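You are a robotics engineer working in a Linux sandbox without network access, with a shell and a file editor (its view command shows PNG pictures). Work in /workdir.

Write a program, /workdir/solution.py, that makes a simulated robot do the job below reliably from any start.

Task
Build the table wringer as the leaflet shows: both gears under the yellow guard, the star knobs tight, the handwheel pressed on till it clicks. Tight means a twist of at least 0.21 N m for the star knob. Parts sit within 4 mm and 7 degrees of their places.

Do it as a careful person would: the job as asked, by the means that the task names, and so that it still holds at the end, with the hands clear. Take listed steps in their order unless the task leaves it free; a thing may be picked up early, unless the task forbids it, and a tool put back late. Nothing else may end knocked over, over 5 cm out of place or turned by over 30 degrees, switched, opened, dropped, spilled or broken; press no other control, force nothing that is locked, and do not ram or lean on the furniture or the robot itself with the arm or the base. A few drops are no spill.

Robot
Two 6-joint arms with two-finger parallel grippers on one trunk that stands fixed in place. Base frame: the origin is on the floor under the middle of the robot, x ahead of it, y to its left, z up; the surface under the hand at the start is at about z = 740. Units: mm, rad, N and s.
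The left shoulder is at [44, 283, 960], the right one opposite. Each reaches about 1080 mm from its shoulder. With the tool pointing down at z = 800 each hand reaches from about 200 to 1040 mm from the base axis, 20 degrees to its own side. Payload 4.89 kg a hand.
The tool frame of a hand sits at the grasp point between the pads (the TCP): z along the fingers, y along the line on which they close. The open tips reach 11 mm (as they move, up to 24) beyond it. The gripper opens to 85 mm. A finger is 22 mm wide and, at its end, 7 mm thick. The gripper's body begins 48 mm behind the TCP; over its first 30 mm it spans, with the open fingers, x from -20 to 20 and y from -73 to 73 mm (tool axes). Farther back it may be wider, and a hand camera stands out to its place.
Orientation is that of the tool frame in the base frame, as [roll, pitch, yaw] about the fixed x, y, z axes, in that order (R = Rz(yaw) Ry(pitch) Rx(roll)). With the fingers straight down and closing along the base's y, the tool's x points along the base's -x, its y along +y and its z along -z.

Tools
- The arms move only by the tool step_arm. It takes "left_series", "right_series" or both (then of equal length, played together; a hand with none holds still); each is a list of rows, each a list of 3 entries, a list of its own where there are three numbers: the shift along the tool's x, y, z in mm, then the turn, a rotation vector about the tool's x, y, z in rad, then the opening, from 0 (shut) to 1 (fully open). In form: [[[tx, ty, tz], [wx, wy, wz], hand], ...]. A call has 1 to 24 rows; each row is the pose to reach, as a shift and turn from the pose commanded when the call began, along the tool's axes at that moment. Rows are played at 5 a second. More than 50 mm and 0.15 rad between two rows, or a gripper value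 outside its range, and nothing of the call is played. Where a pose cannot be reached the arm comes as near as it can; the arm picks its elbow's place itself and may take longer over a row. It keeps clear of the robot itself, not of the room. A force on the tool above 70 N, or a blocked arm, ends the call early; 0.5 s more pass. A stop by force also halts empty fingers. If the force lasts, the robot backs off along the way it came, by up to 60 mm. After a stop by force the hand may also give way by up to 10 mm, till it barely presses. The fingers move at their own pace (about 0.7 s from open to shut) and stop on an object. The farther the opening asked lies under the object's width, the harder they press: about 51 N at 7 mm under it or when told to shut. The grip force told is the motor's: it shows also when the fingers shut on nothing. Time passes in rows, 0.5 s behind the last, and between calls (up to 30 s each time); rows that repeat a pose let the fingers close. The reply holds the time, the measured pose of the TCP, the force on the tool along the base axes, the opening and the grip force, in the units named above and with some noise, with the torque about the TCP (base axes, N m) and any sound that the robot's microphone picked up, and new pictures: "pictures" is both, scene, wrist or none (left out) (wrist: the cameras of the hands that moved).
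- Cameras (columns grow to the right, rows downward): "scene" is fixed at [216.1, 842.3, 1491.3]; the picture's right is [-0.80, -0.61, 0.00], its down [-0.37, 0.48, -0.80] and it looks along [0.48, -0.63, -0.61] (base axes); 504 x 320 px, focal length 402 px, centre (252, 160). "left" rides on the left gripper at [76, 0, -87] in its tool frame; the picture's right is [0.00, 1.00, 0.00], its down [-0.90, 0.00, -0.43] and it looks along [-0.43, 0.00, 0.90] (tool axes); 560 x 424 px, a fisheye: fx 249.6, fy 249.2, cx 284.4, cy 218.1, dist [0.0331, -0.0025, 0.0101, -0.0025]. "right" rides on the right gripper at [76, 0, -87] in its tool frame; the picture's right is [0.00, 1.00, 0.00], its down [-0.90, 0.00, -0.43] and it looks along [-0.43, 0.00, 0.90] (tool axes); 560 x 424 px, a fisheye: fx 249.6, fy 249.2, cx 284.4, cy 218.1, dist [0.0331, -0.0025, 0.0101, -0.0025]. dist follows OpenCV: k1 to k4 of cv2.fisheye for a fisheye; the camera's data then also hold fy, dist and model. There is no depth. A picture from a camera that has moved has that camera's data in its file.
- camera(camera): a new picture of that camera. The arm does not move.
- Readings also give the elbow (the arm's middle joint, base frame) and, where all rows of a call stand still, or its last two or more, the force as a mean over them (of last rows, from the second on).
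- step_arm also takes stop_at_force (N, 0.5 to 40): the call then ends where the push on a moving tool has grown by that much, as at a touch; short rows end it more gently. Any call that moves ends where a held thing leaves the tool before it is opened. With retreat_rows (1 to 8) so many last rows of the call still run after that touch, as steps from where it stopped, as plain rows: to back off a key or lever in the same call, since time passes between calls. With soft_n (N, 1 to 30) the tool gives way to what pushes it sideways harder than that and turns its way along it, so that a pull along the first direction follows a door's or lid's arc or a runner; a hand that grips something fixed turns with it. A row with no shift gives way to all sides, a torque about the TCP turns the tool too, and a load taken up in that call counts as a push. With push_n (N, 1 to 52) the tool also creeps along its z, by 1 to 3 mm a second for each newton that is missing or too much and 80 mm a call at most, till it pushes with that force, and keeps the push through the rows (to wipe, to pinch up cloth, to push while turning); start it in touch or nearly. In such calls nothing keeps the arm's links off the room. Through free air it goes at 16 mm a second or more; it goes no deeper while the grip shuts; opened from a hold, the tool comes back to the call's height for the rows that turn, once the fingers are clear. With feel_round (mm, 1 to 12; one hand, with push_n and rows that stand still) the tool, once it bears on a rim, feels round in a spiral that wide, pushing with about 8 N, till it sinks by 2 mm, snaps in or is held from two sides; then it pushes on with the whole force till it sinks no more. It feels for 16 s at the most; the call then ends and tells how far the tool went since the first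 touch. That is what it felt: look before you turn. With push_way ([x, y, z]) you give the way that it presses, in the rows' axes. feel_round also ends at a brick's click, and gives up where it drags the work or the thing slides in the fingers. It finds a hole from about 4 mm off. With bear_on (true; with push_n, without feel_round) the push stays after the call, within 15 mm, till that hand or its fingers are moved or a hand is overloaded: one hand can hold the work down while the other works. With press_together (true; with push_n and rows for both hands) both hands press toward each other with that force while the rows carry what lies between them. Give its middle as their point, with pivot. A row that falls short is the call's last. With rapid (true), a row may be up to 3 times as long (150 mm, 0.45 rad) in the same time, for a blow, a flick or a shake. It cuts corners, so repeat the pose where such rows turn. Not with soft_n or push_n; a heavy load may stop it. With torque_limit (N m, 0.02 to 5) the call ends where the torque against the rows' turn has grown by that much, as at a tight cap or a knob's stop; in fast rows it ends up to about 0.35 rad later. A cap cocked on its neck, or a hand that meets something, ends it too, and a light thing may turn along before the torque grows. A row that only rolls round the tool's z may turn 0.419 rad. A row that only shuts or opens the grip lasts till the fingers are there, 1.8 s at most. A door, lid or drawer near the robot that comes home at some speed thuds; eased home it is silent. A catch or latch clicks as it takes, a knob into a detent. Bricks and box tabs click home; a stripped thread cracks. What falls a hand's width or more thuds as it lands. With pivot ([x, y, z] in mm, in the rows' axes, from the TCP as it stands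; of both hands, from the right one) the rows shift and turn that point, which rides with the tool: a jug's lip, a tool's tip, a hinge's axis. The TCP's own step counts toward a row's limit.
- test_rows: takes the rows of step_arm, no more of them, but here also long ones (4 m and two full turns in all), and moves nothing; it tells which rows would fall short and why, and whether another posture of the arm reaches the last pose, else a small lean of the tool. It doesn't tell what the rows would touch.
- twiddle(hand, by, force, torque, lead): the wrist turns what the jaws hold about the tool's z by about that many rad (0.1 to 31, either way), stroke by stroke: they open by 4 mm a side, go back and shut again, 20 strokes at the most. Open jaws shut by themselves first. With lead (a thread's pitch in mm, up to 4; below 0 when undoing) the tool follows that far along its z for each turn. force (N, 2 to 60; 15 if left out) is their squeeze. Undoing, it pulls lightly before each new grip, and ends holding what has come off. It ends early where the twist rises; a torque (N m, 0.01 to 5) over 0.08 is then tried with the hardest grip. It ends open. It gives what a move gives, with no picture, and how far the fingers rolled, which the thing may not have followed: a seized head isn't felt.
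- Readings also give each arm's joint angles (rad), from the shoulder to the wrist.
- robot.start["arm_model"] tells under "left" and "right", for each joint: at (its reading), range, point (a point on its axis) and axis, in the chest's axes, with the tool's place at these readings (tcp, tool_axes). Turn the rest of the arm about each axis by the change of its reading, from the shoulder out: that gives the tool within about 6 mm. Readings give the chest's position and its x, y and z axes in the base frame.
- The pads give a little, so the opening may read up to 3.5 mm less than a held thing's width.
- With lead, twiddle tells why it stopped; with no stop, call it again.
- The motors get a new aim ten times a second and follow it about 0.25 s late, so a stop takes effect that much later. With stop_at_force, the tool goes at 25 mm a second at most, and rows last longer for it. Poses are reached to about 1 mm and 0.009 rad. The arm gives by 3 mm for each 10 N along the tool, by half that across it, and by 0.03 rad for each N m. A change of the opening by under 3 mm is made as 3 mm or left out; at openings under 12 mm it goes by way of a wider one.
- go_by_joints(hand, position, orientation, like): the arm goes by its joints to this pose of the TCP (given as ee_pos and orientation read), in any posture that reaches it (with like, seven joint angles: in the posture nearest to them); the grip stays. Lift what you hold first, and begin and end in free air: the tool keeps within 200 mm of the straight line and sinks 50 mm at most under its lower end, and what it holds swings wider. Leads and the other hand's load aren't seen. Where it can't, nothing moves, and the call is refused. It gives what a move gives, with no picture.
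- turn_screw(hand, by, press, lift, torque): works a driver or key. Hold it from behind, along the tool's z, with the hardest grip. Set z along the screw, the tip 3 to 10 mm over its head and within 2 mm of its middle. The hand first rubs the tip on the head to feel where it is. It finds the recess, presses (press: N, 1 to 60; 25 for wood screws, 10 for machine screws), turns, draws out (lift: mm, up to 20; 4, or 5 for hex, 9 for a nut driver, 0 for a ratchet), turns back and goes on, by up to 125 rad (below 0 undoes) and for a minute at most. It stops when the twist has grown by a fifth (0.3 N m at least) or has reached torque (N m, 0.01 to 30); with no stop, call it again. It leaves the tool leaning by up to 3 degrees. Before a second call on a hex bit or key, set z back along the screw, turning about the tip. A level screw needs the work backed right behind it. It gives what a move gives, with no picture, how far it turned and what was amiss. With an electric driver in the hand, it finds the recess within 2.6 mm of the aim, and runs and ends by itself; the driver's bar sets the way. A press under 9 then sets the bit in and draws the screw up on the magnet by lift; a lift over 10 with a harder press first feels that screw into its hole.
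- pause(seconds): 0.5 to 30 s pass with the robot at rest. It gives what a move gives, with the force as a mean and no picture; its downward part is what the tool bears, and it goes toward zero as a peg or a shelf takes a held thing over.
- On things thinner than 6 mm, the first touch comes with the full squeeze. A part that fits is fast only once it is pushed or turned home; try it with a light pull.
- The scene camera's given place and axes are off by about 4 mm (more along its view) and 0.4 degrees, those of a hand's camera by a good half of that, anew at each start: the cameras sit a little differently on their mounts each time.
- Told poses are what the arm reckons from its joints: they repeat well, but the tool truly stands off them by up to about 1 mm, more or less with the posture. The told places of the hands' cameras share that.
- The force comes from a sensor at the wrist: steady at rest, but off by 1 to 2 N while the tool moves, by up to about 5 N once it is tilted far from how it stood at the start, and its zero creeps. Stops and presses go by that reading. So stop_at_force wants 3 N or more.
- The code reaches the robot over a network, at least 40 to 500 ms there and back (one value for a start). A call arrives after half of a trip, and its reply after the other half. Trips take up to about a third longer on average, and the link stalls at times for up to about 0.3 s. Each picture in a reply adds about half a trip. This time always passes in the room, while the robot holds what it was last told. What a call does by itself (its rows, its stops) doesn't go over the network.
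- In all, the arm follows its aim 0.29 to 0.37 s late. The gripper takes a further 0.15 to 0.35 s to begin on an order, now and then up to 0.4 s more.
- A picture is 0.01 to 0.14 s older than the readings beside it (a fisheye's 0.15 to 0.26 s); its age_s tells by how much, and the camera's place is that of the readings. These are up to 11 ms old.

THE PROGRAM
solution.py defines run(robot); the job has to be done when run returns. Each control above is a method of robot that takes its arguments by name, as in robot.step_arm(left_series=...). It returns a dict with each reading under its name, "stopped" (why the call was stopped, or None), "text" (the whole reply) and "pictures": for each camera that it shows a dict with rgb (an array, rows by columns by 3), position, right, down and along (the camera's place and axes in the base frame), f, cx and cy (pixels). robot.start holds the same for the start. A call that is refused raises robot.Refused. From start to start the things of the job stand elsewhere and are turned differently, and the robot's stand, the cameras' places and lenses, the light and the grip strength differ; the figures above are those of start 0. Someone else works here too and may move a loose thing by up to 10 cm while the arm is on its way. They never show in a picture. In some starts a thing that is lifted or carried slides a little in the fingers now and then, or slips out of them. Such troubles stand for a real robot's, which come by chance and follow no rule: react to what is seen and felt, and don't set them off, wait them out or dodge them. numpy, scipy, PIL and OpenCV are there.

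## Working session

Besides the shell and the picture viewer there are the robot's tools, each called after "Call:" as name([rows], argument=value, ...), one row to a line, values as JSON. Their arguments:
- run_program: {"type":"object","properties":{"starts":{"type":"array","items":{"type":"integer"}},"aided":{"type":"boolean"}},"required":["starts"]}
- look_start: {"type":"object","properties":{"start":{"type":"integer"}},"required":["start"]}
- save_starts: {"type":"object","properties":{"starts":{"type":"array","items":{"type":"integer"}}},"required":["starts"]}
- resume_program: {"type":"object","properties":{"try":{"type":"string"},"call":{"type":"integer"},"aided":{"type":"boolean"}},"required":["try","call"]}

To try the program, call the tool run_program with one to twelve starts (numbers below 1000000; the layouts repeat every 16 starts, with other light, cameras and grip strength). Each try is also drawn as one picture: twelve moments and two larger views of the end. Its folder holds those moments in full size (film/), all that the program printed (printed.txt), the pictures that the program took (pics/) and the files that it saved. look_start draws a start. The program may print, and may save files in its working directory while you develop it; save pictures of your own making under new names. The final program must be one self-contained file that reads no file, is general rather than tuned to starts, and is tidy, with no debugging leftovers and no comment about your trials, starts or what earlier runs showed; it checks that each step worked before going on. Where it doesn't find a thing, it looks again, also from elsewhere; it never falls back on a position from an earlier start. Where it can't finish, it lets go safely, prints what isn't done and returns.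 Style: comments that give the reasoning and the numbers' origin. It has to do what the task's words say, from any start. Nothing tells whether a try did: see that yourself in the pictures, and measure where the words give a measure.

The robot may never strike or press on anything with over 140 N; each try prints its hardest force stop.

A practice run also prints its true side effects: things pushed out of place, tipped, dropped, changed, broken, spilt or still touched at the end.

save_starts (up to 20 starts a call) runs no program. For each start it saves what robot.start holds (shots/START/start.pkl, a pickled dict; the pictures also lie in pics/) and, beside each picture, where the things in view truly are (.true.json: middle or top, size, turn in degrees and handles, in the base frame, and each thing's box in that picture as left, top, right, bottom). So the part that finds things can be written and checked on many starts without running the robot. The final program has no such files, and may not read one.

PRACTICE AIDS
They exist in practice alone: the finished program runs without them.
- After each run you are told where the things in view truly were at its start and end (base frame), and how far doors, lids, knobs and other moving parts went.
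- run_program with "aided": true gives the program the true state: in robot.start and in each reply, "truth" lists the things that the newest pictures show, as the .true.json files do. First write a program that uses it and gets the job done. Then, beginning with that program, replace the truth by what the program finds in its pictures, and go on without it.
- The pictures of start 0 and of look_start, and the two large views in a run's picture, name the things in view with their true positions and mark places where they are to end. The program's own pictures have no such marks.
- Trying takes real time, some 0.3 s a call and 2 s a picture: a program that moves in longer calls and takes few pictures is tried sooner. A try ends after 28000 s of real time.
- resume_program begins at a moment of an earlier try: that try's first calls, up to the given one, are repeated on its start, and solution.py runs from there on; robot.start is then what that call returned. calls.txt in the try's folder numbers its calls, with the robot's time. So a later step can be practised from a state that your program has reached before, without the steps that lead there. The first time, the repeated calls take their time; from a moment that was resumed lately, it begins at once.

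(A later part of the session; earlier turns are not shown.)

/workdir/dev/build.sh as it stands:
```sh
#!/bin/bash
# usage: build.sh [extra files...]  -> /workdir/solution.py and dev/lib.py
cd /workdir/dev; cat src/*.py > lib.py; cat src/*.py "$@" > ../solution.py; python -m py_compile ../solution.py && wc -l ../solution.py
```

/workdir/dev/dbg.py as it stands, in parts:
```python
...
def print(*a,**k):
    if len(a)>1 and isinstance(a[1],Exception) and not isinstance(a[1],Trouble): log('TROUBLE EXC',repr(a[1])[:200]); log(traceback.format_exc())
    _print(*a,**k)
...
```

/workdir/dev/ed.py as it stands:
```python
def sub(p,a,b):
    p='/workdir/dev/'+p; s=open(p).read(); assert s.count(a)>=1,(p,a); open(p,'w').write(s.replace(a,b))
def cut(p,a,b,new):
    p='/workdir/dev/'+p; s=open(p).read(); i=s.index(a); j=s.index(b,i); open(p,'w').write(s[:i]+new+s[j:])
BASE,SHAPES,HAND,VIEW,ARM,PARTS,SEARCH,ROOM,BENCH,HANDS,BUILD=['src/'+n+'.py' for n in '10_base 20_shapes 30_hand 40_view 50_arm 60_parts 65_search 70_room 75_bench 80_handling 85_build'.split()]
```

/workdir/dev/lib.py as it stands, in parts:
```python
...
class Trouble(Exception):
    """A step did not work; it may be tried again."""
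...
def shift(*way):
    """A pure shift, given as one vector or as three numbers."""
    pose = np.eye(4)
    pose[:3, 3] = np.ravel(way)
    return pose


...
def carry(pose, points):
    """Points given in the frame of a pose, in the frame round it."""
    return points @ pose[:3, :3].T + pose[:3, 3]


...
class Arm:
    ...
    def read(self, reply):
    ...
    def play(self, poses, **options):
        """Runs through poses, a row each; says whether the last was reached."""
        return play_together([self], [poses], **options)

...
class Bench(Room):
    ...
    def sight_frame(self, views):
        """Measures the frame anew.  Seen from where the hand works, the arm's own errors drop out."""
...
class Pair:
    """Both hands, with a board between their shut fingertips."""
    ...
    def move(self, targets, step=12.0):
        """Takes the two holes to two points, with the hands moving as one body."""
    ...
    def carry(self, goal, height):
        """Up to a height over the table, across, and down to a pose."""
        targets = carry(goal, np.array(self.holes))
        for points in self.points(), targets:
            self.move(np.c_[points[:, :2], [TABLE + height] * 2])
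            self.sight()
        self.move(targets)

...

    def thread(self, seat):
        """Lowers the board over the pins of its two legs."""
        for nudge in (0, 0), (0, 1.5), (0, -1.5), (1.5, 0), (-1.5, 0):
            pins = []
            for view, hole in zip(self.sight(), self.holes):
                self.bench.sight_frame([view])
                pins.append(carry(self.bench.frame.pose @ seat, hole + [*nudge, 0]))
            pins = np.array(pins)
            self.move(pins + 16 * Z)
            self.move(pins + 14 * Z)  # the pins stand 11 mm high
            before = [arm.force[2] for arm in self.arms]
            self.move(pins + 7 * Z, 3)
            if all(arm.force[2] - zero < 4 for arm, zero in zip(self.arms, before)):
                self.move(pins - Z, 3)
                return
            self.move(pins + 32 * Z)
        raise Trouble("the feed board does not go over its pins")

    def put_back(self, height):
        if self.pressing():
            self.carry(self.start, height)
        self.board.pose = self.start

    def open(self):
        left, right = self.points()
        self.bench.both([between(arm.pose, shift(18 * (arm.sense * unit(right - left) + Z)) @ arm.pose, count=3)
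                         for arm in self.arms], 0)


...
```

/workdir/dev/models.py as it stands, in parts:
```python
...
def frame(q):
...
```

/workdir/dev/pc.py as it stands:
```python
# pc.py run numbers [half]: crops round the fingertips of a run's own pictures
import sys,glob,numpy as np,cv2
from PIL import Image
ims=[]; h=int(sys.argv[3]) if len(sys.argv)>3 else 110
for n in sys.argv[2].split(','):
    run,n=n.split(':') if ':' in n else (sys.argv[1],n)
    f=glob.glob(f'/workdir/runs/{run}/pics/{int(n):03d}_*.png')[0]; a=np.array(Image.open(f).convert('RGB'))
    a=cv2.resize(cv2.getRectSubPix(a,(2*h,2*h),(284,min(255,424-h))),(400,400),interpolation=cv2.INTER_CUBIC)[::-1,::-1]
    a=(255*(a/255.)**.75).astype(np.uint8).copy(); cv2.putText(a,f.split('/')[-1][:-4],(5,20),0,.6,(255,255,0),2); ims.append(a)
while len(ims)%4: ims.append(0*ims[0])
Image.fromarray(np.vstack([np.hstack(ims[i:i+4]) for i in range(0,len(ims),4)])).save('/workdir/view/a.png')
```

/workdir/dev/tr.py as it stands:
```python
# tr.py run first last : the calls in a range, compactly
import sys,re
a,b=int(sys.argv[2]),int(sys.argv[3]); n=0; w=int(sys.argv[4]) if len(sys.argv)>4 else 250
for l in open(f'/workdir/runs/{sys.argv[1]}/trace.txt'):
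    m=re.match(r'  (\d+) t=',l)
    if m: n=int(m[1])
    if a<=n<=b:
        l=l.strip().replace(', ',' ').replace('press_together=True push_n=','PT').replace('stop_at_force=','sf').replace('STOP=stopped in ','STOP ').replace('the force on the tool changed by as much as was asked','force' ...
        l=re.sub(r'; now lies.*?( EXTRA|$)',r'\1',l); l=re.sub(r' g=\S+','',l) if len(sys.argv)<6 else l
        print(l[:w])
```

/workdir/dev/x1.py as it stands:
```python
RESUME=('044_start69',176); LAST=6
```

```bash
cd /workdir/dev; python tr.py 055_start127 0 400 170 | grep -v "views_from\|travel<park"
```

```text
FIT has_turned cream roller [127] 0.49 d=[1.8 0.5 1.5 0.0 5.5 -1.0]
FIT has_turned cream roller [127] 0.02 d=[0.0 -0.0 -0.0 0.0 -0.0 0.0]
FIT has_turned cream roller [127] 0.02 d=[-0.0 0.0 0.1 0.0 0.0 -0.0]
FIT has_turned cream roller [127] 0.03 d=[-0.0 0.0 0.2 -0.0 0.1 -0.0]
FIT has_turned cream roller [127] 0.04 d=[-0.0 0.0 0.0 -0.0 0.0 -0.0]
FIT has_turned cream roller [127] 0.04 d=[-0.0 -0.0 -0.0 0.0 -0.0 0.0]
FIT has_turned cream roller [127] 0.03 d=[0.0 -0.0 -0.1 0.0 -0.0 0.0]
FIT has_turned cream roller [127] 0.06 d=[-1.5 0.6 2.2 0.0 2.6 -0.7]
FIT has_turned cream roller [127] 0.08 d=[-0.8 0.3 1.1 -0.0 1.3 -0.4]
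FIT has_turned cream roller [127] 0.09 d=[0.3 -0.1 -0.3 -0.0 -0.4 0.1]
FIT has_turned cream roller [127] 0.10 d=[0.2 -0.1 0.0 0.0 -0.1 0.1]
FIT has_turned cream roller [127] 0.12 d=[1.1 -0.3 -0.9 0.0 -1.1 0.4]
FIT has_turned cream roller [127] 0.06 d=[-1.7 0.4 1.4 -0.0 1.4 -0.4]
FIT has_turned cream roller [127] 0.07 d=[-0.2 0.0 0.1 0.0 0.2 -0.0]
FIT has_turned cream roller [127] 0.06 d=[1.0 -0.1 -0.6 -0.0 -0.6 0.2]
FIT has_turned cream roller [127] 0.06 d=[-2.3 0.4 1.4 -0.0 1.2 -0.3]
FIT has_turned cream roller [127] 0.09 d=[-1.5 0.2 1.0 0.0 0.7 -0.2]
FIT has_turned cream roller [127] 0.12 d=[-0.0 0.0 0.1 0.0 0.3 -0.1]
FIT has_turned cream roller [127] 0.09 d=[1.2 -0.2 -0.7 -0.0 -0.4 0.1]
FIT has_turned cream roller [127] 0.12 d=[0.4 0.3 2.1 0.0 2.0 -0.2]
FIT has_turned cream roller [127] 0.23 d=[2.1 0.3 2.1 0.1 4.2 -0.5]
FIT has_turned cream roller [127] 0.57 d=[2.1 0.9 2.3 0.0 6.2 -1.5]
FIT has_turned cream roller [127] 0.80 d=[1.8 0.5 1.4 0.0 5.2 -1.6]
FIT has_turned cream roller [127] 0.81 d=[1.8 0.5 1.2 0.0 2.8 -0.9]
FIT has_turned cream roller [127] 0.81 d=[1.8 0.4 1.1 0.0 0.2 -0.2]
FIT has_turned cream roller [127] 0.81 d=[1.8 0.4 1.0 0.0 -2.4 0.5]
FIT has_turned cream roller [127] 0.81 d=[1.9 0.4 0.8 0.0 -5.0 1.1]
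FIT has_turned cream roller [127] 0.61 d=[1.8 -0.2 -0.9 0.1 -6.1 1.3]
FIT has_turned cream roller [127] 0.25 d=[1.8 -1.1 -4.3 0.1 -5.0 1.1]
FIT has_turned cream roller [127] 0.06 d=[-0.9 0.0 0.1 0.0 -0.7 0.2]
FIT has_turned cream roller [127] 0.10 d=[-1.1 0.4 2.2 -0.1 0.6 0.0]
FIT has_turned cream roller [127] 0.11 d=[-0.8 0.2 0.9 -0.0 0.2 -0.0]
FIT has_turned cream roller [127] 0.16 d=[0.1 0.3 1.2 -0.0 -0.1 0.1]
FIT has_turned cream roller [127] 0.16 d=[0.6 0.2 0.8 0.0 -0.6 0.1]
FIT has_turned cream roller [127] 0.10 d=[0.1 0.3 1.0 0.0 -0.4 0.0]
FIT has_turned cream roller [127] 0.12 d=[1.4 0.1 0.8 -0.0 -0.4 0.2]
FIT has_turned cream roller [127] 0.27 d=[0.6 0.0 -0.2 0.1 0.1 -0.1]
FIT has_turned cream roller [127] 0.00 d=[-0.0 0.0 -0.0 -0.0 -0.0 0.0]
FIT has_turned cream roller [127] 0.00 d=[0.0 0.0 0.0 -0.0 -0.0 0.0]
FIT has_turned cream roller [127] 0.00 d=[-0.0 -0.0 0.0 -0.0 -0.0 0.0]
FIT has_turned cream roller [127] 0.00 d=[0.0 0.0 -0.0 -0.0 0.0 0.0]
TURNED True [1.5 0.3 0.6 0.0 9.8 -2.8]
128 t=319.6 job<attempt l3 p=[843.3 0.0 993.0] f=[0.2 0.9 -5.4] o=35.5
TROUBLE turned
129 t=323.1 travel<put_away l8 p=[725.1 4.5 818.3] f=[0.9 0.6 -4.7] o=35.5
130 t=325.1 lower<put_away l2 sf10 p=[725.4 4.2 790.4] f=[0.5 1.4 -5.4] o=35.5
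131 t=327.0 lower<put_away l4 sf5 p=[725.6 3.8 779.3] f=[1.3 1.0 -3.5] o=35.5 STOP row 4 (left hand): force
132 t=328.6 grip<let_go l1 p=[724.1 4.6 779.4] f=[0.9 1.5 -0.2] o=48.0
133 t=330.3 let_go<free_hands l4 p=[741.4 15.6 841.4] f=[0.8 1.5 -1.0] o=48.0
REST [0.0 0.0 0.0 -0.0 -0.0 0.0]
FREEFIT cream roller 46 guesses [145 147 150] 0.66 at [722.  -1. 766.] up [ 0.   -0.02  1.  ] 19s
SOUGHT cream roller mid [722.3  -1.4 765.6] up [ 0.   -0.02  1.  ] tilt 1 | err [ 0.3 -0.4 -0.4] tilt 90
MOVE cream roller left cost 0.1 from [722.3 1.1 765.6 -0.8 0.8 -89.9] to [847.7 -2.3 805.1 23.4 -23.7 -88.4] leans 16 15 skew 0
151 t=397.1 travel<grasp l9 p=[743.6 1.3 842.0] f=[0.9 1.6 -0.5] o=47.2
FIT grasp cream roller [152] 0.84 d=[0.2 0.4 0.1 0.0 0.0 0.1]
153 t=398.9 grasp<grasp l2 p=[733.7 0.6 803.0] f=[0.0 1.2 -0.6] o=47.2
154 t=400.8 grasp<grasp l2 sf10 p=[727.0 0.8 779.4] f=[0.7 0.8 0.2] o=47.2
155 t=403.1 grip<grasp l1 p=[726.7 0.9 779.9] f=[0.8 0.2 -0.2] o=35.9
156 t=404.4 take<fetch l2 p=[727.0 1.0 819.3] f=[0.4 0.9 -5.6] o=35.9
157 t=406.9 travel<bring_over l7 p=[843.1 -2.0 955.1] f=[0.8 1.0 -5.6] o=35.5
FIT sight_load cream roller [158] 0.77 d=[0.9 0.2 0.5 -0.0 0.2 0.1]
FIT measure frame [158] 0.68 d=[-0.2 -0.2 0.0 0.0 -0.0 -0.0]
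159 t=409.0 slide_in<enter l1 p=[844.7 -1.6 952.8] f=[1.5 1.0 -5.6] o=35.5 m=[-0.16 0.18 -0.06]
160 t=410.1 slide_in<enter l1 p=[843.8 -1.1 948.4] f=[1.2 0.8 -5.6] o=35.5 m=[-0.14 0.15 -0.04]
161 t=411.4 thread_roller<slide_in l2 p=[843.9 -1.2 912.4] f=[-0.1 1.1 -5.2] o=35.5 m=[-0.16 0.02 -0.06]
162 t=412.8 bearing<thread_roller l2 p=[843.3 -1.5 906.2] f=[0.7 -1.1 -1.0] o=35.5 m=[0.26 -0.02 -0.19]
163 t=414.1 thread_roller<slide_in l1 p=[843.8 -1.2 909.5] f=[1.2 1.1 -5.7] o=35.5 m=[-0.16 0.05 -0.12]
164 t=415.4 bearing<thread_roller l2 p=[843.7 -1.7 905.9] f=[2.4 2.2 -1.6] o=35.5 m=[0.4 0.08 -0.14]
165 t=416.5 thread_roller<slide_in l1 p=[843.4 -2.9 910.2] f=[1.1 0.0 -5.0] o=35.5 m=[-0.01 0.15 -0.02]
166 t=417.8 bearing<thread_roller l2 p=[844.3 -2.5 904.6] f=[0.2 1.3 -5.2] o=35.5 m=[-0.2 0.03 -0.08]
167 t=419.1 bearing<thread_roller l1 p=[844.0 -2.3 901.7] f=[0.3 1.3 -5.2] o=35.5 m=[-0.17 0.08 -0.04]
168 t=423.3 slide_in<enter l9 sf10 p=[843.3 -2.3 818.3] f=[-1.5 1.8 -1.4] o=35.5 m=[-0.31 0.02 -0.1]
SLIDE cream roller True [1.2 -0.6 -0.1 0.3 -0.1 -0.2]
169 t=427.6 insert<job l17 p=[843.4 -1.8 818.3] f=[-0.2 3.0 2.1] o=35.5
170 t=430.0 grip<let_go l1 p=[843.4 -2.0 818.4] f=[1.0 0.7 -0.7] o=48.0
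171 t=431.7 let_go<insert l4 p=[826.5 -2.0 878.9] f=[0.7 1.0 -1.0] o=48.0
SITS cream roller True
TRUTH cream roller [-0.6   0.55 -1.04] tilt 90
MOVE blue roller right cost 0.1 from [657.7 -1.0 765.5 -0.0 -0.0 -90.0] to [847.5 -2.1 841.0 5.9 -5.9 -90.6] leans 7 15 skew 0
174 t=441.4 travel<grasp r15 p=[647.2 -2.5 843.2] f=[0.1 0.6 0.5] o=46.8
FIT grasp blue roller [175] 0.79 d=[-1.5 1.0 -0.1 0.0 -0.0 -0.1]
176 t=443.2 grasp<grasp r2 p=[653.2 0.6 803.9] f=[-0.1 0.4 1.3] o=46.8
177 t=445.2 grasp<grasp r2 sf10 p=[656.8 -0.1 779.6] f=[0.1 0.4 0.9] o=46.8
178 t=447.5 grip<grasp r1 p=[656.7 -0.0 779.6] f=[-0.2 0.4 0.8] o=35.9
179 t=448.8 take<fetch r2 p=[657.5 0.1 819.6] f=[0.0 0.4 -4.2] o=35.9
180 t=451.8 travel<bring_over r10 p=[843.9 -1.9 955.0] f=[-0.3 0.5 -3.6] o=35.9
FIT sight_load blue roller [181] 0.89 d=[0.1 -0.1 -0.1 -0.0 -0.1 0.1]
FIT measure frame [181] 0.52 d=[0.2 -0.5 -0.0 0.0 -0.0 0.0]
FIT measure frame [181] 0.27 d=[-2.0 0.3 0.0 -0.0 0.0 0.3]
FIT measure frame [181] 0.17 d=[0.6 0.4 -0.0 0.0 0.0 -0.3]
FIT measure frame [181] 0.36 d=[-0.6 -0.3 0.0 -0.0 0.0 0.1]
FIT measure frame [181] 0.30 d=[0.2 3.5 -0.0 0.0 -0.0 -0.9]
FIT measure frame [181] 0.33 d=[-2.1 -0.1 0.0 -0.0 0.0 0.2]
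FIT measure frame [181] 0.22 d=[1.3 0.1 0.0 -0.0 0.0 -0.7]
FIT measure frame [181] 0.27 d=[-2.2 -0.7 -0.0 -0.0 0.0 0.1]
FIT measure frame [181] 0.17 d=[-2.3 0.0 0.0 0.0 0.0 0.4]
182 t=454.9 slide_in<enter r1 p=[843.0 -2.4 954.0] f=[0.0 0.3 -3.6] o=35.9 m=[-0.05 0.05 0.02]
183 t=456.0 slide_in<enter r1 p=[843.5 -2.6 949.7] f=[-0.4 0.2 -3.5] o=35.5 m=[-0.05 0.01 0.03]
184 t=457.3 thread_roller<slide_in r2 p=[842.8 -2.6 912.7] f=[0.4 0.9 -3.3] o=35.5 m=[-0.14 0.12 0.01]
185 t=458.6 bearing<thread_roller r2 p=[843.4 -2.8 903.7] f=[-0.2 0.7 -3.4] o=35.5 m=[-0.13 0.04 0.0]
186 t=459.8 bearing<thread_roller r1 p=[843.7 -3.0 902.4] f=[-0.2 1.0 -3.4] o=35.5 m=[-0.15 0.02 -0.01]
187 t=462.8 slide_in<enter r5 sf10 p=[843.1 -2.2 853.7] f=[-0.7 0.0 -2.2] o=35.5 m=[-0.02 0.03 0.04]
SLIDE blue roller True [-0.4 -0.4 -1.1 -0.1 -0.1 0.1]
188 t=464.5 grip<let_go r1 p=[843.1 -2.2 853.8] f=[-0.3 0.5 0.9] o=48.0
189 t=466.2 let_go<insert r4 p=[826.4 -2.7 916.1] f=[-0.2 0.6 0.7] o=48.0
SITS blue roller True
TRUTH blue roller [ 0.18  0.9  -0.97] tilt 90
```

```bash
cd /workdir/runs/050_start118; awk '$1>330{printf "%s%s ", $1, substr($4,1,1)=="c"?"c":""; if (substr($4,1,1)!="c") printf "(%.0f) ", $2-p} {p=$2}' calls.txt | cut -c1-2600; echo; ls pics | grep png | awk -F_ '$1>480' | tr '\n' ' ' | sed 's/.png//g'
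```

```text
331c 332 (2) 333 (2) 334 (2) 335 (1) 336 (6) 337 (1) 338c 339 (3) 340 (1) 341 (2) 342 (6) 343 (2) 344 (3) 345 (3) 346 (3) 347 (3) 348 (3) 349 (3) 350 (3) 351 (3) 352 (4) 353 (3) 354 (3) 355 (2) 356 (4) 357 (3) 358 (4) 359 (3) 360 (3) 361 (2) 362 (4) 363 (2) 364 (3) 365 (3) 366 (3) 367 (2) 368 (3) 369 (2) 370 (3) 371 (3) 372 (3) 373 (3) 374 (3) 375 (3) 376 (3) 377 (3) 378 (3) 379 (3) 380 (3) 381 (3) 382 (1) 383 (2) 384 (1) 385 (1) 386 (1) 387 (1) 388 (2) 389 (2) 390 (6) 391 (3) 392c 393 (1) 394 (2) 395 (2) 396 (1) 397 (8) 398c 399 (2) 400 (2) 401 (2) 402 (2) 403 (4) 404 (3) 405c 406c 407 (2) 408 (1) 409 (1) 410 (4) 411c 412c 413 (3) 414 (3) 415c 416c 417 (3) 418c 419c 420 (3) 421 (1) 422 (2) 423 (2) 424 (1) 425c 426c 427 (4) 428 (5) 429 (5) 430c 431 (1) 432 (2) 433 (2) 434 (1) 435 (9) 436 (2) 437c 438 (2) 439 (2) 440 (1) 441 (2) 442 (5) 443 (1) 444 (3) 445c 446c 447 (2) 448 (1) 449 (1) 450 (3) 451c 452c 453 (3) 454c 455c 456 (1) 457c 458c 459 (2) 460 (1) 461 (2) 462 (1) 463c 464c 465 (3) 466 (1) 467 (2) 468 (1) 469c 470c 471 (3) 472 (1) 473 (2) 474 (1) 475c 476c 477 (3) 478 (1) 479 (2) 480 (1) 481c 482c 483 (3) 484 (1) 485 (2) 486 (1) 487 (1) 488c 489c 490 (3) 491c 492c 493 (3) 494 (1) 495 (3) 496 (4) 497 (3) 498c 499 (3) 500c 501 (4) 502 (3) 503c 504 (3) 505c 506 (6) 507 (4) 508c 509 (3) 510c 511 (4) 512 (4) 513c 514 (25) 515 (4) 516c 517c 518 (2) 519 (1) 520 (1) 521 (3) 522c 523c 524 (3) 525c 526c 527 (1) 528c 529c 530 (3) 531 (1) 532 (2) 533 (2) 534 (1) 535c 536c 537 (4) 538 (4) 539 (4) 540c 541 (1) 542 (2) 543 (2) 544 (2) 545 (3) 546c 547 (3) 548 (2) 549 (2) 550 (1) 551 (2) 552c 553 (6) 554 (1) 555 (2) 556 (5) 557 (1) 558 (2) 559 (2) 560 (2) 561 (1) 562 (1) 563 (5) 564 (4) 

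485_right 493_left 494_right 499_left 500_right 503_left 504_right 506_left 507_right 512_left 513_right 518_left 519_right 524_left 525_right 530_left 531_right 537_left 538_right 540_left 541_right 548_left 550_left 553_right 555_right 558_left 560_left 563_right 567_left 568_right 573_left 574_right 576_left 577_right 579_left 580_right 586_left 587_right 591_right 597_right 603_right 
```

```bash
cd /workdir/dev; cat > x5.py <<'E'
def run(robot):
    s=robot.start
    for side in ('left','right'):
        print(side,s[side+'_ee_pos'],s[side+'_orientation'],s[side+'_contact_force'],s[side+'_moment'],s.get('stopped'))
        o=robot.camera(camera=side)
    print([t for t in o['truth'] if t['name'] in('feed board','wringer frame')])
E
./build.sh dbg.py x5.py; python pc.py 050_start118 493,494,499,500,506,507,512,513,530,531,579,580 110
```

```text
2837 ../solution.py
```

View /workdir/view/a.png

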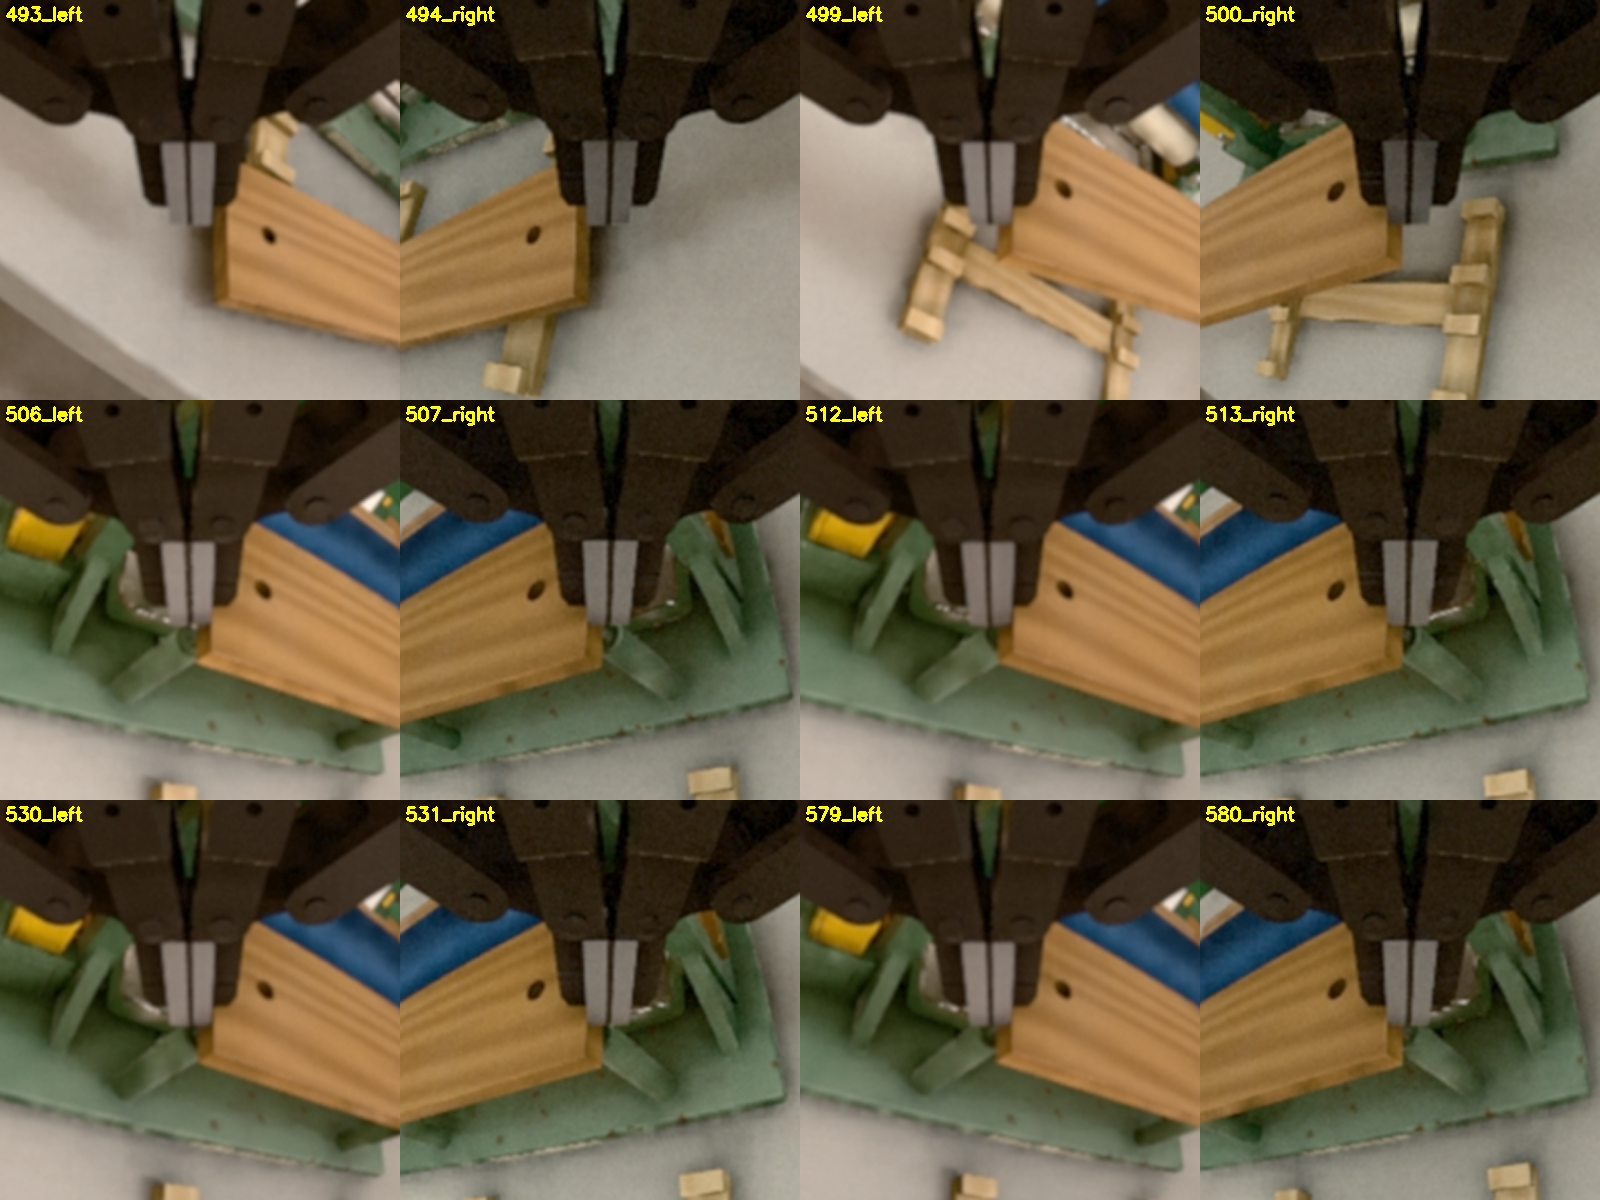

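Call:
resume_program(try="050_start118", call=461, aided=true)

```text
start 118: the program ran to its end; ended at 972 s after 2 calls; force stops 0; side effects: tw board1 is still touched; picture: runs/056_start118/film.png
truly, at the start (base frame, mm): wringer frame middle [928.0, 6.0, 827.0], turned -77.0 degrees; drip pan middle [817.0, 352.0, 748.0], turned -6.0 degrees; bronze bearing block middle [774.0, 523.0, 750.0], turned 114.0 degrees; black pressure block middle [651.0, -454.0, 754.0], turned -123.0 degrees; red spring middle [655.0, 257.0, 750.0], turned 24.0 degrees; bronze bearing block middle [703.0, 251.0, 750.0], turned -155.0 degrees; black pressure block middle [728.0, -377.0, 754.0], turned 114.0 degrees; red spring middle [1022.0, 196.0, 750.0], turned -163.0 degrees; cream roller middle [731.0, 26.0, 766.0], turned 11.0 degrees; blue roller middle [666.0, 27.0, 766.0], turned 11.0 degrees; feed board middle [922.0, -310.0, 756.0], turned -9.0 degrees; feed board middle [908.0, -399.0, 756.0], turned -9.0 degrees; yellow gear guard middle [943.0, 267.0, 784.0], turned -28.0 degrees; top bar middle [749.0, 441.0, 746.0], turned 2.0 degrees; star knob middle [871.0, 589.0, 749.0], turned 140.0 degrees; star knob middle [684.0, 522.0, 749.0], turned 58.0 degrees
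truly, at the end (base frame, mm): wringer frame middle [850.0, 91.0, 827.0], turned -79.0 degrees; drip pan middle [854.0, 76.0, 762.0], turned 101.0 degrees; bronze bearing block middle [831.0, 190.0, 786.0], turned 101.0 degrees; black pressure block middle [830.0, 189.0, 863.0], turned -79.0 degrees; red spring middle [831.0, 190.0, 879.0], turned 32.0 degrees; bronze bearing block middle [875.0, -36.0, 786.0], turned -79.0 degrees; black pressure block middle [876.0, -36.0, 863.0], turned 101.0 degrees; red spring middle [874.0, -37.0, 879.0], turned -151.0 degrees; cream roller middle [853.0, 75.0, 804.0], turned 11.0 degrees; blue roller middle [852.0, 89.0, 840.0], turned 11.0 degrees; feed board middle [792.0, 65.0, 829.0], turned 100.0 degrees; feed board middle [914.0, 89.0, 818.0], turned 101.0 degrees; yellow gear guard middle [825.0, 215.0, 822.0], turned -79.0 degrees; top bar middle [853.0, 77.0, 896.0], turned -79.0 degrees; star knob middle [852.0, 194.0, 911.0], turned 157.0 degrees; star knob middle [855.0, -40.0, 911.0], turned 41.0 degrees
left [763.5, 177.3, 846.0] [-2.531, 0.005, -2.942] [-3.7, 18.7, 10.9] [0.06, 0.03, -0.06] None
right [806.2, -51.2, 843.7] [2.552, 0.002, -2.956] [7.7, -14.6, 3.0] [-0.63, -0.05, 0.08] None
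[{'name': 'wringer frame', 'centre': [850.0, 91.0, 827.0], 'size': [300.0, 160.0, 175.0], 'yaw': -79.0, 'tilt': 0, 'foot_top_z': [740.0, 915.0]}, {'name': 'feed board', 'centre': [792.0, 65.0, 829.0], 'size': [200.0, 58.0, 8.0], 'yaw': 100.0, 'tilt': 1, 'foot_top_z': [823.0, 834.0]}, {'name': 'feed board', 'centre': [914.0, 89.0, 818.0], 'size': [200.0, 58.0, 8.0], 'yaw': 101.0, 'tilt': 0, 'foot_top_z': [814.0, 822.0]}]
```

```bash
cd /workdir/dev; grep -n "def plate_shape" -A10 src/20_shapes.py; cat > t.py <<'E'
import glob,re,numpy as np
for f in sorted(glob.glob('/workdir/runs/04*/trace.txt')):
    L=open(f).read().split('\n'); seq=[]; out=[]
    for l in L+['JOB']:
        if 'move<thread' in l:
            F=[eval(x) for x in re.findall(r' f=(\[.*?\])',l)]; P=[eval(x) for x in re.findall(r' p=(\[.*?\])',l)]; seq.append((np.array(P),np.array(F)))
        elif l.startswith('JOB') and seq:
            out.append(' '.join('(%.0f %.0f)'%tuple((b[1]-a[1])[:,2]) for a,b in zip(seq[1::4],seq[2::4]))); seq=[]
    if out: print(f.split('/')[3],' | '.join(out))
E
python t.py
```

```text
203:def plate_shape(length, width, height, holes):
204-    return Shape([box(span(length / 2), span(width / 2), (0, height))]
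205-                 + [rod(3.5, (0, height), at, role=end) for at in holes for end in ("low", "high")])
206-
207-
208-def wheel_shape():
209-    """About its axis x; the hub stands out toward -x, the handle toward +x."""
210-    return Shape([rod(44, span(6.6), axis="x").unseen(), rod(44.4, span(6.7), axis="x", role="lines"),
211-                  rod(12.5, (-14.9, 6.4), axis="x"), rod(5.8, (-14.9, 6.4), axis="x", role="low"),
212-                  rod(6.5, (6.6, 41), (36, -2), axis="x").painted("black")]
213-                 + [rod(35, span(6.7), axis="x", role=end) for end in ("low", "high")])
040_start67 (-0 0)
040_start69 (1 -0) | (-1 -0)
040_start70 (0 -0) | (0 1)
041_start80 (1 -0) | (4 -0)
041_start81 (1 5) (0 0) | (-0 0)
041_start83 (0 -0) | (0 0)
041_start84 (-1 -1) | (-0 -0)
041_start85 (-1 0) | (-1 -0)
041_start86 (0 0) | (-1 -1)
041_start87 (-0 0) | (1 0)
041_start88 (0 -0) | (-0 -0)
041_start89 (-0 0) | (-0 0)
041_start90 (0 -0) | (2 0)
041_start91 (6 1) (0 0) | (1 1)
042_start100 (0 1) | (0 -1)
042_start101 (0 -0) | (0 0)
042_start102 (-1 0) | (0 1)
042_start103 (0 0) | (-0 -1)
042_start92 (0 -0) | (-0 1)
042_start93 (0 1) | (1 0)
042_start94 (0 -0) | (0 -0)
042_start95 (-0 -0) | (0 0)
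042_start96 (0 -1) | (0 0)
042_start97 (-0 5) (0 0) | (-0 0)
042_start98 (0 0) | (1 0)
042_start99 (0 -0) | (0 -0)
043_start101 (-0 -0)
049_start110 (-0 -0) | (-0 1)
```

```bash
cd /workdir/dev; cat > e.py <<'E'
from ed import *
cut(BUILD,'    def thread(self, seat):','    def put_back','''    def thread(self, seat):
        """Lowers the board over the pins of its two legs.  An end that lands on its pin is aimed anew."""
        nudges = 1.4 * np.array([0 * X, Y, -Y, X, -X, X + Y, -X - Y, X - Y, Y - X])  # a hole has 1 mm of play
        misses = np.zeros(2, int)
        while misses.max() < len(nudges):
            aims, pins = nudges[misses], []
            aims[:, 0] = nudges[misses.max(), 0]  # lengthwise the ends can only go together
            for view, hole, aim in zip(self.sight(), self.holes, aims):
                self.bench.sight_frame([view])
                pins.append(carry(self.bench.frame.pose @ seat, hole + aim))
            pins = np.array(pins)
            self.move(pins + 16 * Z)
            self.move(pins + 14 * Z)  # the pins stand 11 mm high
            before = [arm.force[2] for arm in self.arms]
            self.move(pins + 7 * Z, 3)
            landed = [arm.force[2] - zero >= 4 for arm, zero in zip(self.arms, before)]
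            if not any(landed):
                self.move(pins - Z, 3)
                return
            misses += landed
            self.move(pins + 32 * Z)
        raise Trouble("the feed board does not go over its pins")

''')
E
python e.py; grep JOB ../runs/049_start110/trace.txt | tail -4; cat > x5.py <<'E'
_sight=Pair.sight
def sight(s):
    v=_sight(s); s.in_hands=[s.in_hands[0]@shift(0,-1.9,0),s.in_hands[1]@shift(0,1.2,0)]; return v
Pair.sight=sight
E
n=$(grep "JOB 16" ../runs/049_start110/trace.txt | sed -E 's/.* call ([0-9]+) .*/\1/'); echo "RESUME=('049_start110',$n); LAST=17" > x1.py; cat x1.py; ./build.sh dbg.py x1.py x5.py
```

```text
JOB 15 far feed board call 412 t 907.0 cpu 89
JOB 16 near feed board call 450 t 977.4 cpu 99
JOB 17 handwheel call 488 t 1035.5 cpu 107
JOB 18 pressing the handwheel on call 503 t 1074.8 cpu 123
RESUME=('049_start110',450); LAST=17
2841 ../solution.py
```

Call:
resume_program(try="049_start110", call=450, aided=true)

```text
start 110: the program ran to its end; ended at 1184 s after 139 calls; force stops 0; side effects: none; picture: runs/057_start110/film.png
truly, at the start (base frame, mm): wringer frame middle [868.0, -65.0, 827.0], turned 98.0 degrees; drip pan middle [841.0, 529.0, 748.0], turned -11.0 degrees; bronze bearing block middle [901.0, 293.0, 750.0], turned 32.0 degrees; black pressure block middle [669.0, -490.0, 754.0], turned -62.0 degrees; red spring middle [662.0, 228.0, 750.0], turned 61.0 degrees; bronze bearing block middle [804.0, 166.0, 750.0], turned 148.0 degrees; black pressure block middle [654.0, -382.0, 754.0], turned -110.0 degrees; red spring middle [625.0, 351.0, 750.0], turned 174.0 degrees; cream roller middle [716.0, 0.0, 766.0], turned -4.0 degrees; blue roller middle [653.0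, 17.0, 766.0], turned -4.0 degrees; feed board middle [896.0, -308.0, 756.0], turned 21.0 degrees; feed board middle [928.0, -392.0, 756.0], turned 21.0 degrees; yellow gear guard middle [887.0, 214.0, 784.0], turned 41.0 degrees; top bar middle [838.0, 420.0, 746.0], turned -1.0 degrees; star knob middle [817.0, 251.0, 749.0], turned 174.0 degrees; star knob middle [707.0, 231.0, 749.0], turned -94.0 degrees
truly, at the end (base frame, mm): wringer frame middle [842.0, -39.0, 827.0], turned 91.0 degrees; drip pan middle [842.0, -25.0, 762.0], turned 91.0 degrees; black pressure block middle [845.0, -140.0, 863.0], turned -89.0 degrees; red spring middle [845.0, -139.0, 879.0], turned 16.0 degrees; bronze bearing block middle [840.0, 91.0, 786.0], turned -89.0 degrees; black pressure block middle [839.0, 91.0, 863.0], turned 91.0 degrees; cream roller middle [842.0, -22.0, 804.0], turned -179.0 degrees; blue roller middle [842.0, -35.0, 840.0], turned 1.0 degrees; feed board middle [905.0, -23.0, 818.0], turned 91.0 degrees; feed board middle [779.0, -26.0, 818.0], turned 91.0 degrees; yellow gear guard middle [845.0, -165.0, 822.0], turned 91.0 degrees; top bar middle [842.0, -25.0, 896.0], turned -89.0 degrees; star knob middle [861.0, 91.0, 911.0], turned 179.0 degrees; star knob middle [823.0, -140.0, 911.0], turned -91.0 degrees; red handwheel middle [685.0, -294.0, 793.0], turned -165.0 degrees; wheel stand middle [679.0, -282.0, 752.0], turned -75.0 degrees
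Trouble: the feed board does not go over its pins
jobs done 17 of 19
```

```bash
cd /workdir/dev; grep -n "def thread(self" -A26 src/85_build.py | head -30; cat > t.py <<'E'
import re,numpy as np,sys
np.set_printoptions(precision=1,suppress=True)
seq=[]
for l in open(f'/workdir/runs/{sys.argv[1]}/trace.txt'):
    if 'move<thread' in l:
        F=[eval(x) for x in re.findall(r' f=(\[.*?\])',l)]; P=[eval(x) for x in re.findall(r' p=(\[.*?\])',l)]; seq.append((np.array(P),np.array(F),l.split()[0]))
        if len(seq)==4:
            a,b=seq[1:3]; print(b[2],'at14',a[0][0],a[0][1],'at7',b[0][0],b[0][1],'dFz',(b[1]-a[1])[:,2]); seq=[]
    elif 'TROUBLE' in l: print(l.strip())
E
python t.py 057_start110; echo; python t.py 049_start110
```

```text
599:    def thread(self, seat):
600-        """Lowers the board over the pins of its two legs.  An end that lands on its pin is aimed anew."""
601-        nudges = 1.4 * np.array([0 * X, Y, -Y, X, -X, X + Y, -X - Y, X - Y, Y - X])  # a hole has 1 mm of play
602-        misses = np.zeros(2, int)
603-        while misses.max() < len(nudges):
604-            aims, pins = nudges[misses], []
605-            aims[:, 0] = nudges[misses.max(), 0]  # lengthwise the ends can only go together
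606-            for view, hole, aim in zip(self.sight(), self.holes, aims):
607-                self.bench.sight_frame([view])
608-                pins.append(carry(self.bench.frame.pose @ seat, hole + aim))
609-            pins = np.array(pins)
610-            self.move(pins + 16 * Z)
611-            self.move(pins + 14 * Z)  # the pins stand 11 mm high
612-            before = [arm.force[2] for arm in self.arms]
613-            self.move(pins + 7 * Z, 3)
614-            landed = [arm.force[2] - zero >= 4 for arm, zero in zip(self.arms, before)]
615-            if not any(landed):
616-                self.move(pins - Z, 3)
617-                return
618-            misses += landed
619-            self.move(pins + 32 * Z)
620-        raise Trouble("the feed board does not go over its pins")
621-
622-    def put_back(self, height):
623-        if self.pressing():
624-            self.carry(self.start, height)
625-        self.board.pose = self.start
482 at14 [770.4  90.  849.1] [ 769.9 -141.5  848.8] at7 [770.3  90.6 842.7] [ 769.4 -141.   846.6] dFz [0.8 8.8]
488 at14 [770.7  89.6 848.3] [ 771.  -142.   848.8] at7 [770.   90.3 842.9] [ 770.9 -141.3  846.6] dFz [1.6 7.5]
494 at14 [771.6  90.2 849. ] [ 767.7 -141.2  849.4] at7 [770.9  90.1 845.4] [ 767.2 -141.5  846.1] dFz [7.1 7.2]
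500 at14 [772.2  88.5 849.4] [ 769.3 -143.1  847.9] at7 [772.7  88.7 846. ] [ 768.8 -143.   846.2] dFz [9.7 5.8]
506 at14 [769.6  91.4 848.2] [ 768.2 -140.   849.2] at7 [769.3  91.1 841.4] [ 769.2 -140.3  846.4] dFz [0.4 8.4]
512 at14 [769.3  88.1 848.4] [ 771.5 -143.4  847.9] at7 [769.8  88.8 845.3] [ 771.8 -143.   845. ] dFz [8.  4.2]
518 at14 [771.6  91.7 848.6] [ 767.6 -139.6  849.4] at7 [771.   90.9 844.7] [ 767.2 -140.5  846. ] dFz [6.7 7.1]
524 at14 [772.2  88.1 848.2] [ 766.3 -143.3  849.3] at7 [771.6  88.4 845.8] [ 766.8 -143.3  845.7] dFz [8.8 7.1]
530 at14 [772.4  91.3 847.4] [ 770.5 -140.3  849.5] at7 [773.2  91.1 845.8] [ 770.1 -140.5  845.4] dFz [8.4 6.3]
TROUBLE the feed board does not go over its pins
577 at14 [771.   90.4 849. ] [ 768.8 -141.7  849.4] at7 [770.4  90.3 843.2] [ 770.  -141.5  846.5] dFz [0.8 6.9]
583 at14 [770.6  90.  848. ] [ 771.3 -141.9  849.1] at7 [769.9  90.2 845.5] [ 771.7 -141.8  845.2] dFz [1. 4.]

TROUBLE the fingers met something at the top bar
444 at14 [909.8  92.4 848.7] [ 915.1 -138.7  850.9] at7 [910.4  93.1 843.8] [ 914.3 -138.2  843.1] dFz [-0.1 -0.4]
482 at14 [767.3  90.4 850.5] [ 773.  -141.1  849.8] at7 [768.2  90.4 842.5] [ 773.3 -141.1  844.4] dFz [-0.2  0.7]
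```

```bash
cd /workdir/dev; cat > e.py <<'E'
from ed import *
sub(BUILD,'''        nudges = 1.4 * np.array([0 * X, Y, -Y, X, -X, X + Y, -X - Y, X - Y, Y - X])  # a hole has 1 mm of play
''','''        # A hole has 1 mm of play.  Crosswise comes first, since the cameras look that way and tell it worst.
        nudges = 1.4 * np.array([0 * X, Y, -Y, 2 * Y, -2 * Y, X, -X])
''')
E
python e.py; cat > x5.py <<'E'
_mv=Pair.move
def move(s,targets,step=12.0):
    if sys._getframe(1).f_code.co_name=='thread': targets=targets+[[-2.4,0,0],[2.8,0,0]]
    return thread(s,targets,step)
def thread(s,t,step): return _mv(s,t,step)
Pair.move=move
E
cat x1.py; ./build.sh dbg.py x1.py x5.py
```

```text
RESUME=('049_start110',450); LAST=17
2844 ../solution.py
```

Call:
resume_program(try="049_start110", call=450, aided=true)

```text
start 110: the program ran to its end; ended at 1056 s after 56 calls; force stops 0; side effects: none; picture: runs/058_start110/film.png
truly, at the start (base frame, mm): wringer frame middle [868.0, -65.0, 827.0], turned 98.0 degrees; drip pan middle [841.0, 529.0, 748.0], turned -11.0 degrees; bronze bearing block middle [901.0, 293.0, 750.0], turned 32.0 degrees; black pressure block middle [669.0, -490.0, 754.0], turned -62.0 degrees; red spring middle [662.0, 228.0, 750.0], turned 61.0 degrees; bronze bearing block middle [804.0, 166.0, 750.0], turned 148.0 degrees; black pressure block middle [654.0, -382.0, 754.0], turned -110.0 degrees; red spring middle [625.0, 351.0, 750.0], turned 174.0 degrees; cream roller middle [716.0, 0.0, 766.0], turned -4.0 degrees; blue roller middle [653.0, 17.0, 766.0], turned -4.0 degrees; feed board middle [896.0, -308.0, 756.0], turned 21.0 degrees; feed board middle [928.0, -392.0, 756.0], turned 21.0 degrees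; yellow gear guard middle [887.0, 214.0, 784.0], turned 41.0 degrees; top bar middle [838.0, 420.0, 746.0], turned -1.0 degrees; star knob middle [817.0, 251.0, 749.0], turned 174.0 degrees; star knob middle [707.0, 231.0, 749.0], turned -94.0 degrees
truly, at the end (base frame, mm): wringer frame middle [842.0, -39.0, 827.0], turned 91.0 degrees; drip pan middle [842.0, -25.0, 762.0], turned 91.0 degrees; black pressure block middle [845.0, -140.0, 863.0], turned -89.0 degrees; red spring middle [845.0, -139.0, 879.0], turned 16.0 degrees; bronze bearing block middle [840.0, 91.0, 786.0], turned -89.0 degrees; black pressure block middle [839.0, 91.0, 863.0], turned 91.0 degrees; red spring middle [840.0, 91.0, 879.0], turned -179.0 degrees; cream roller middle [842.0, -22.0, 804.0], turned -179.0 degrees; blue roller middle [842.0, -35.0, 840.0], turned 1.0 degrees; feed board middle [905.0, -23.0, 818.0], turned 91.0 degrees; feed board middle [779.0, -25.0, 818.0], turned 91.0 degrees; yellow gear guard middle [845.0, -165.0, 822.0], turned 91.0 degrees; top bar middle [842.0, -25.0, 896.0], turned -89.0 degrees; star knob middle [861.0, 91.0, 911.0], turned 179.0 degrees; star knob middle [823.0, -140.0, 911.0], turned -91.0 degrees; red handwheel middle [685.0, -294.0, 793.0], turned -165.0 degrees
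jobs done 17 of 19
```

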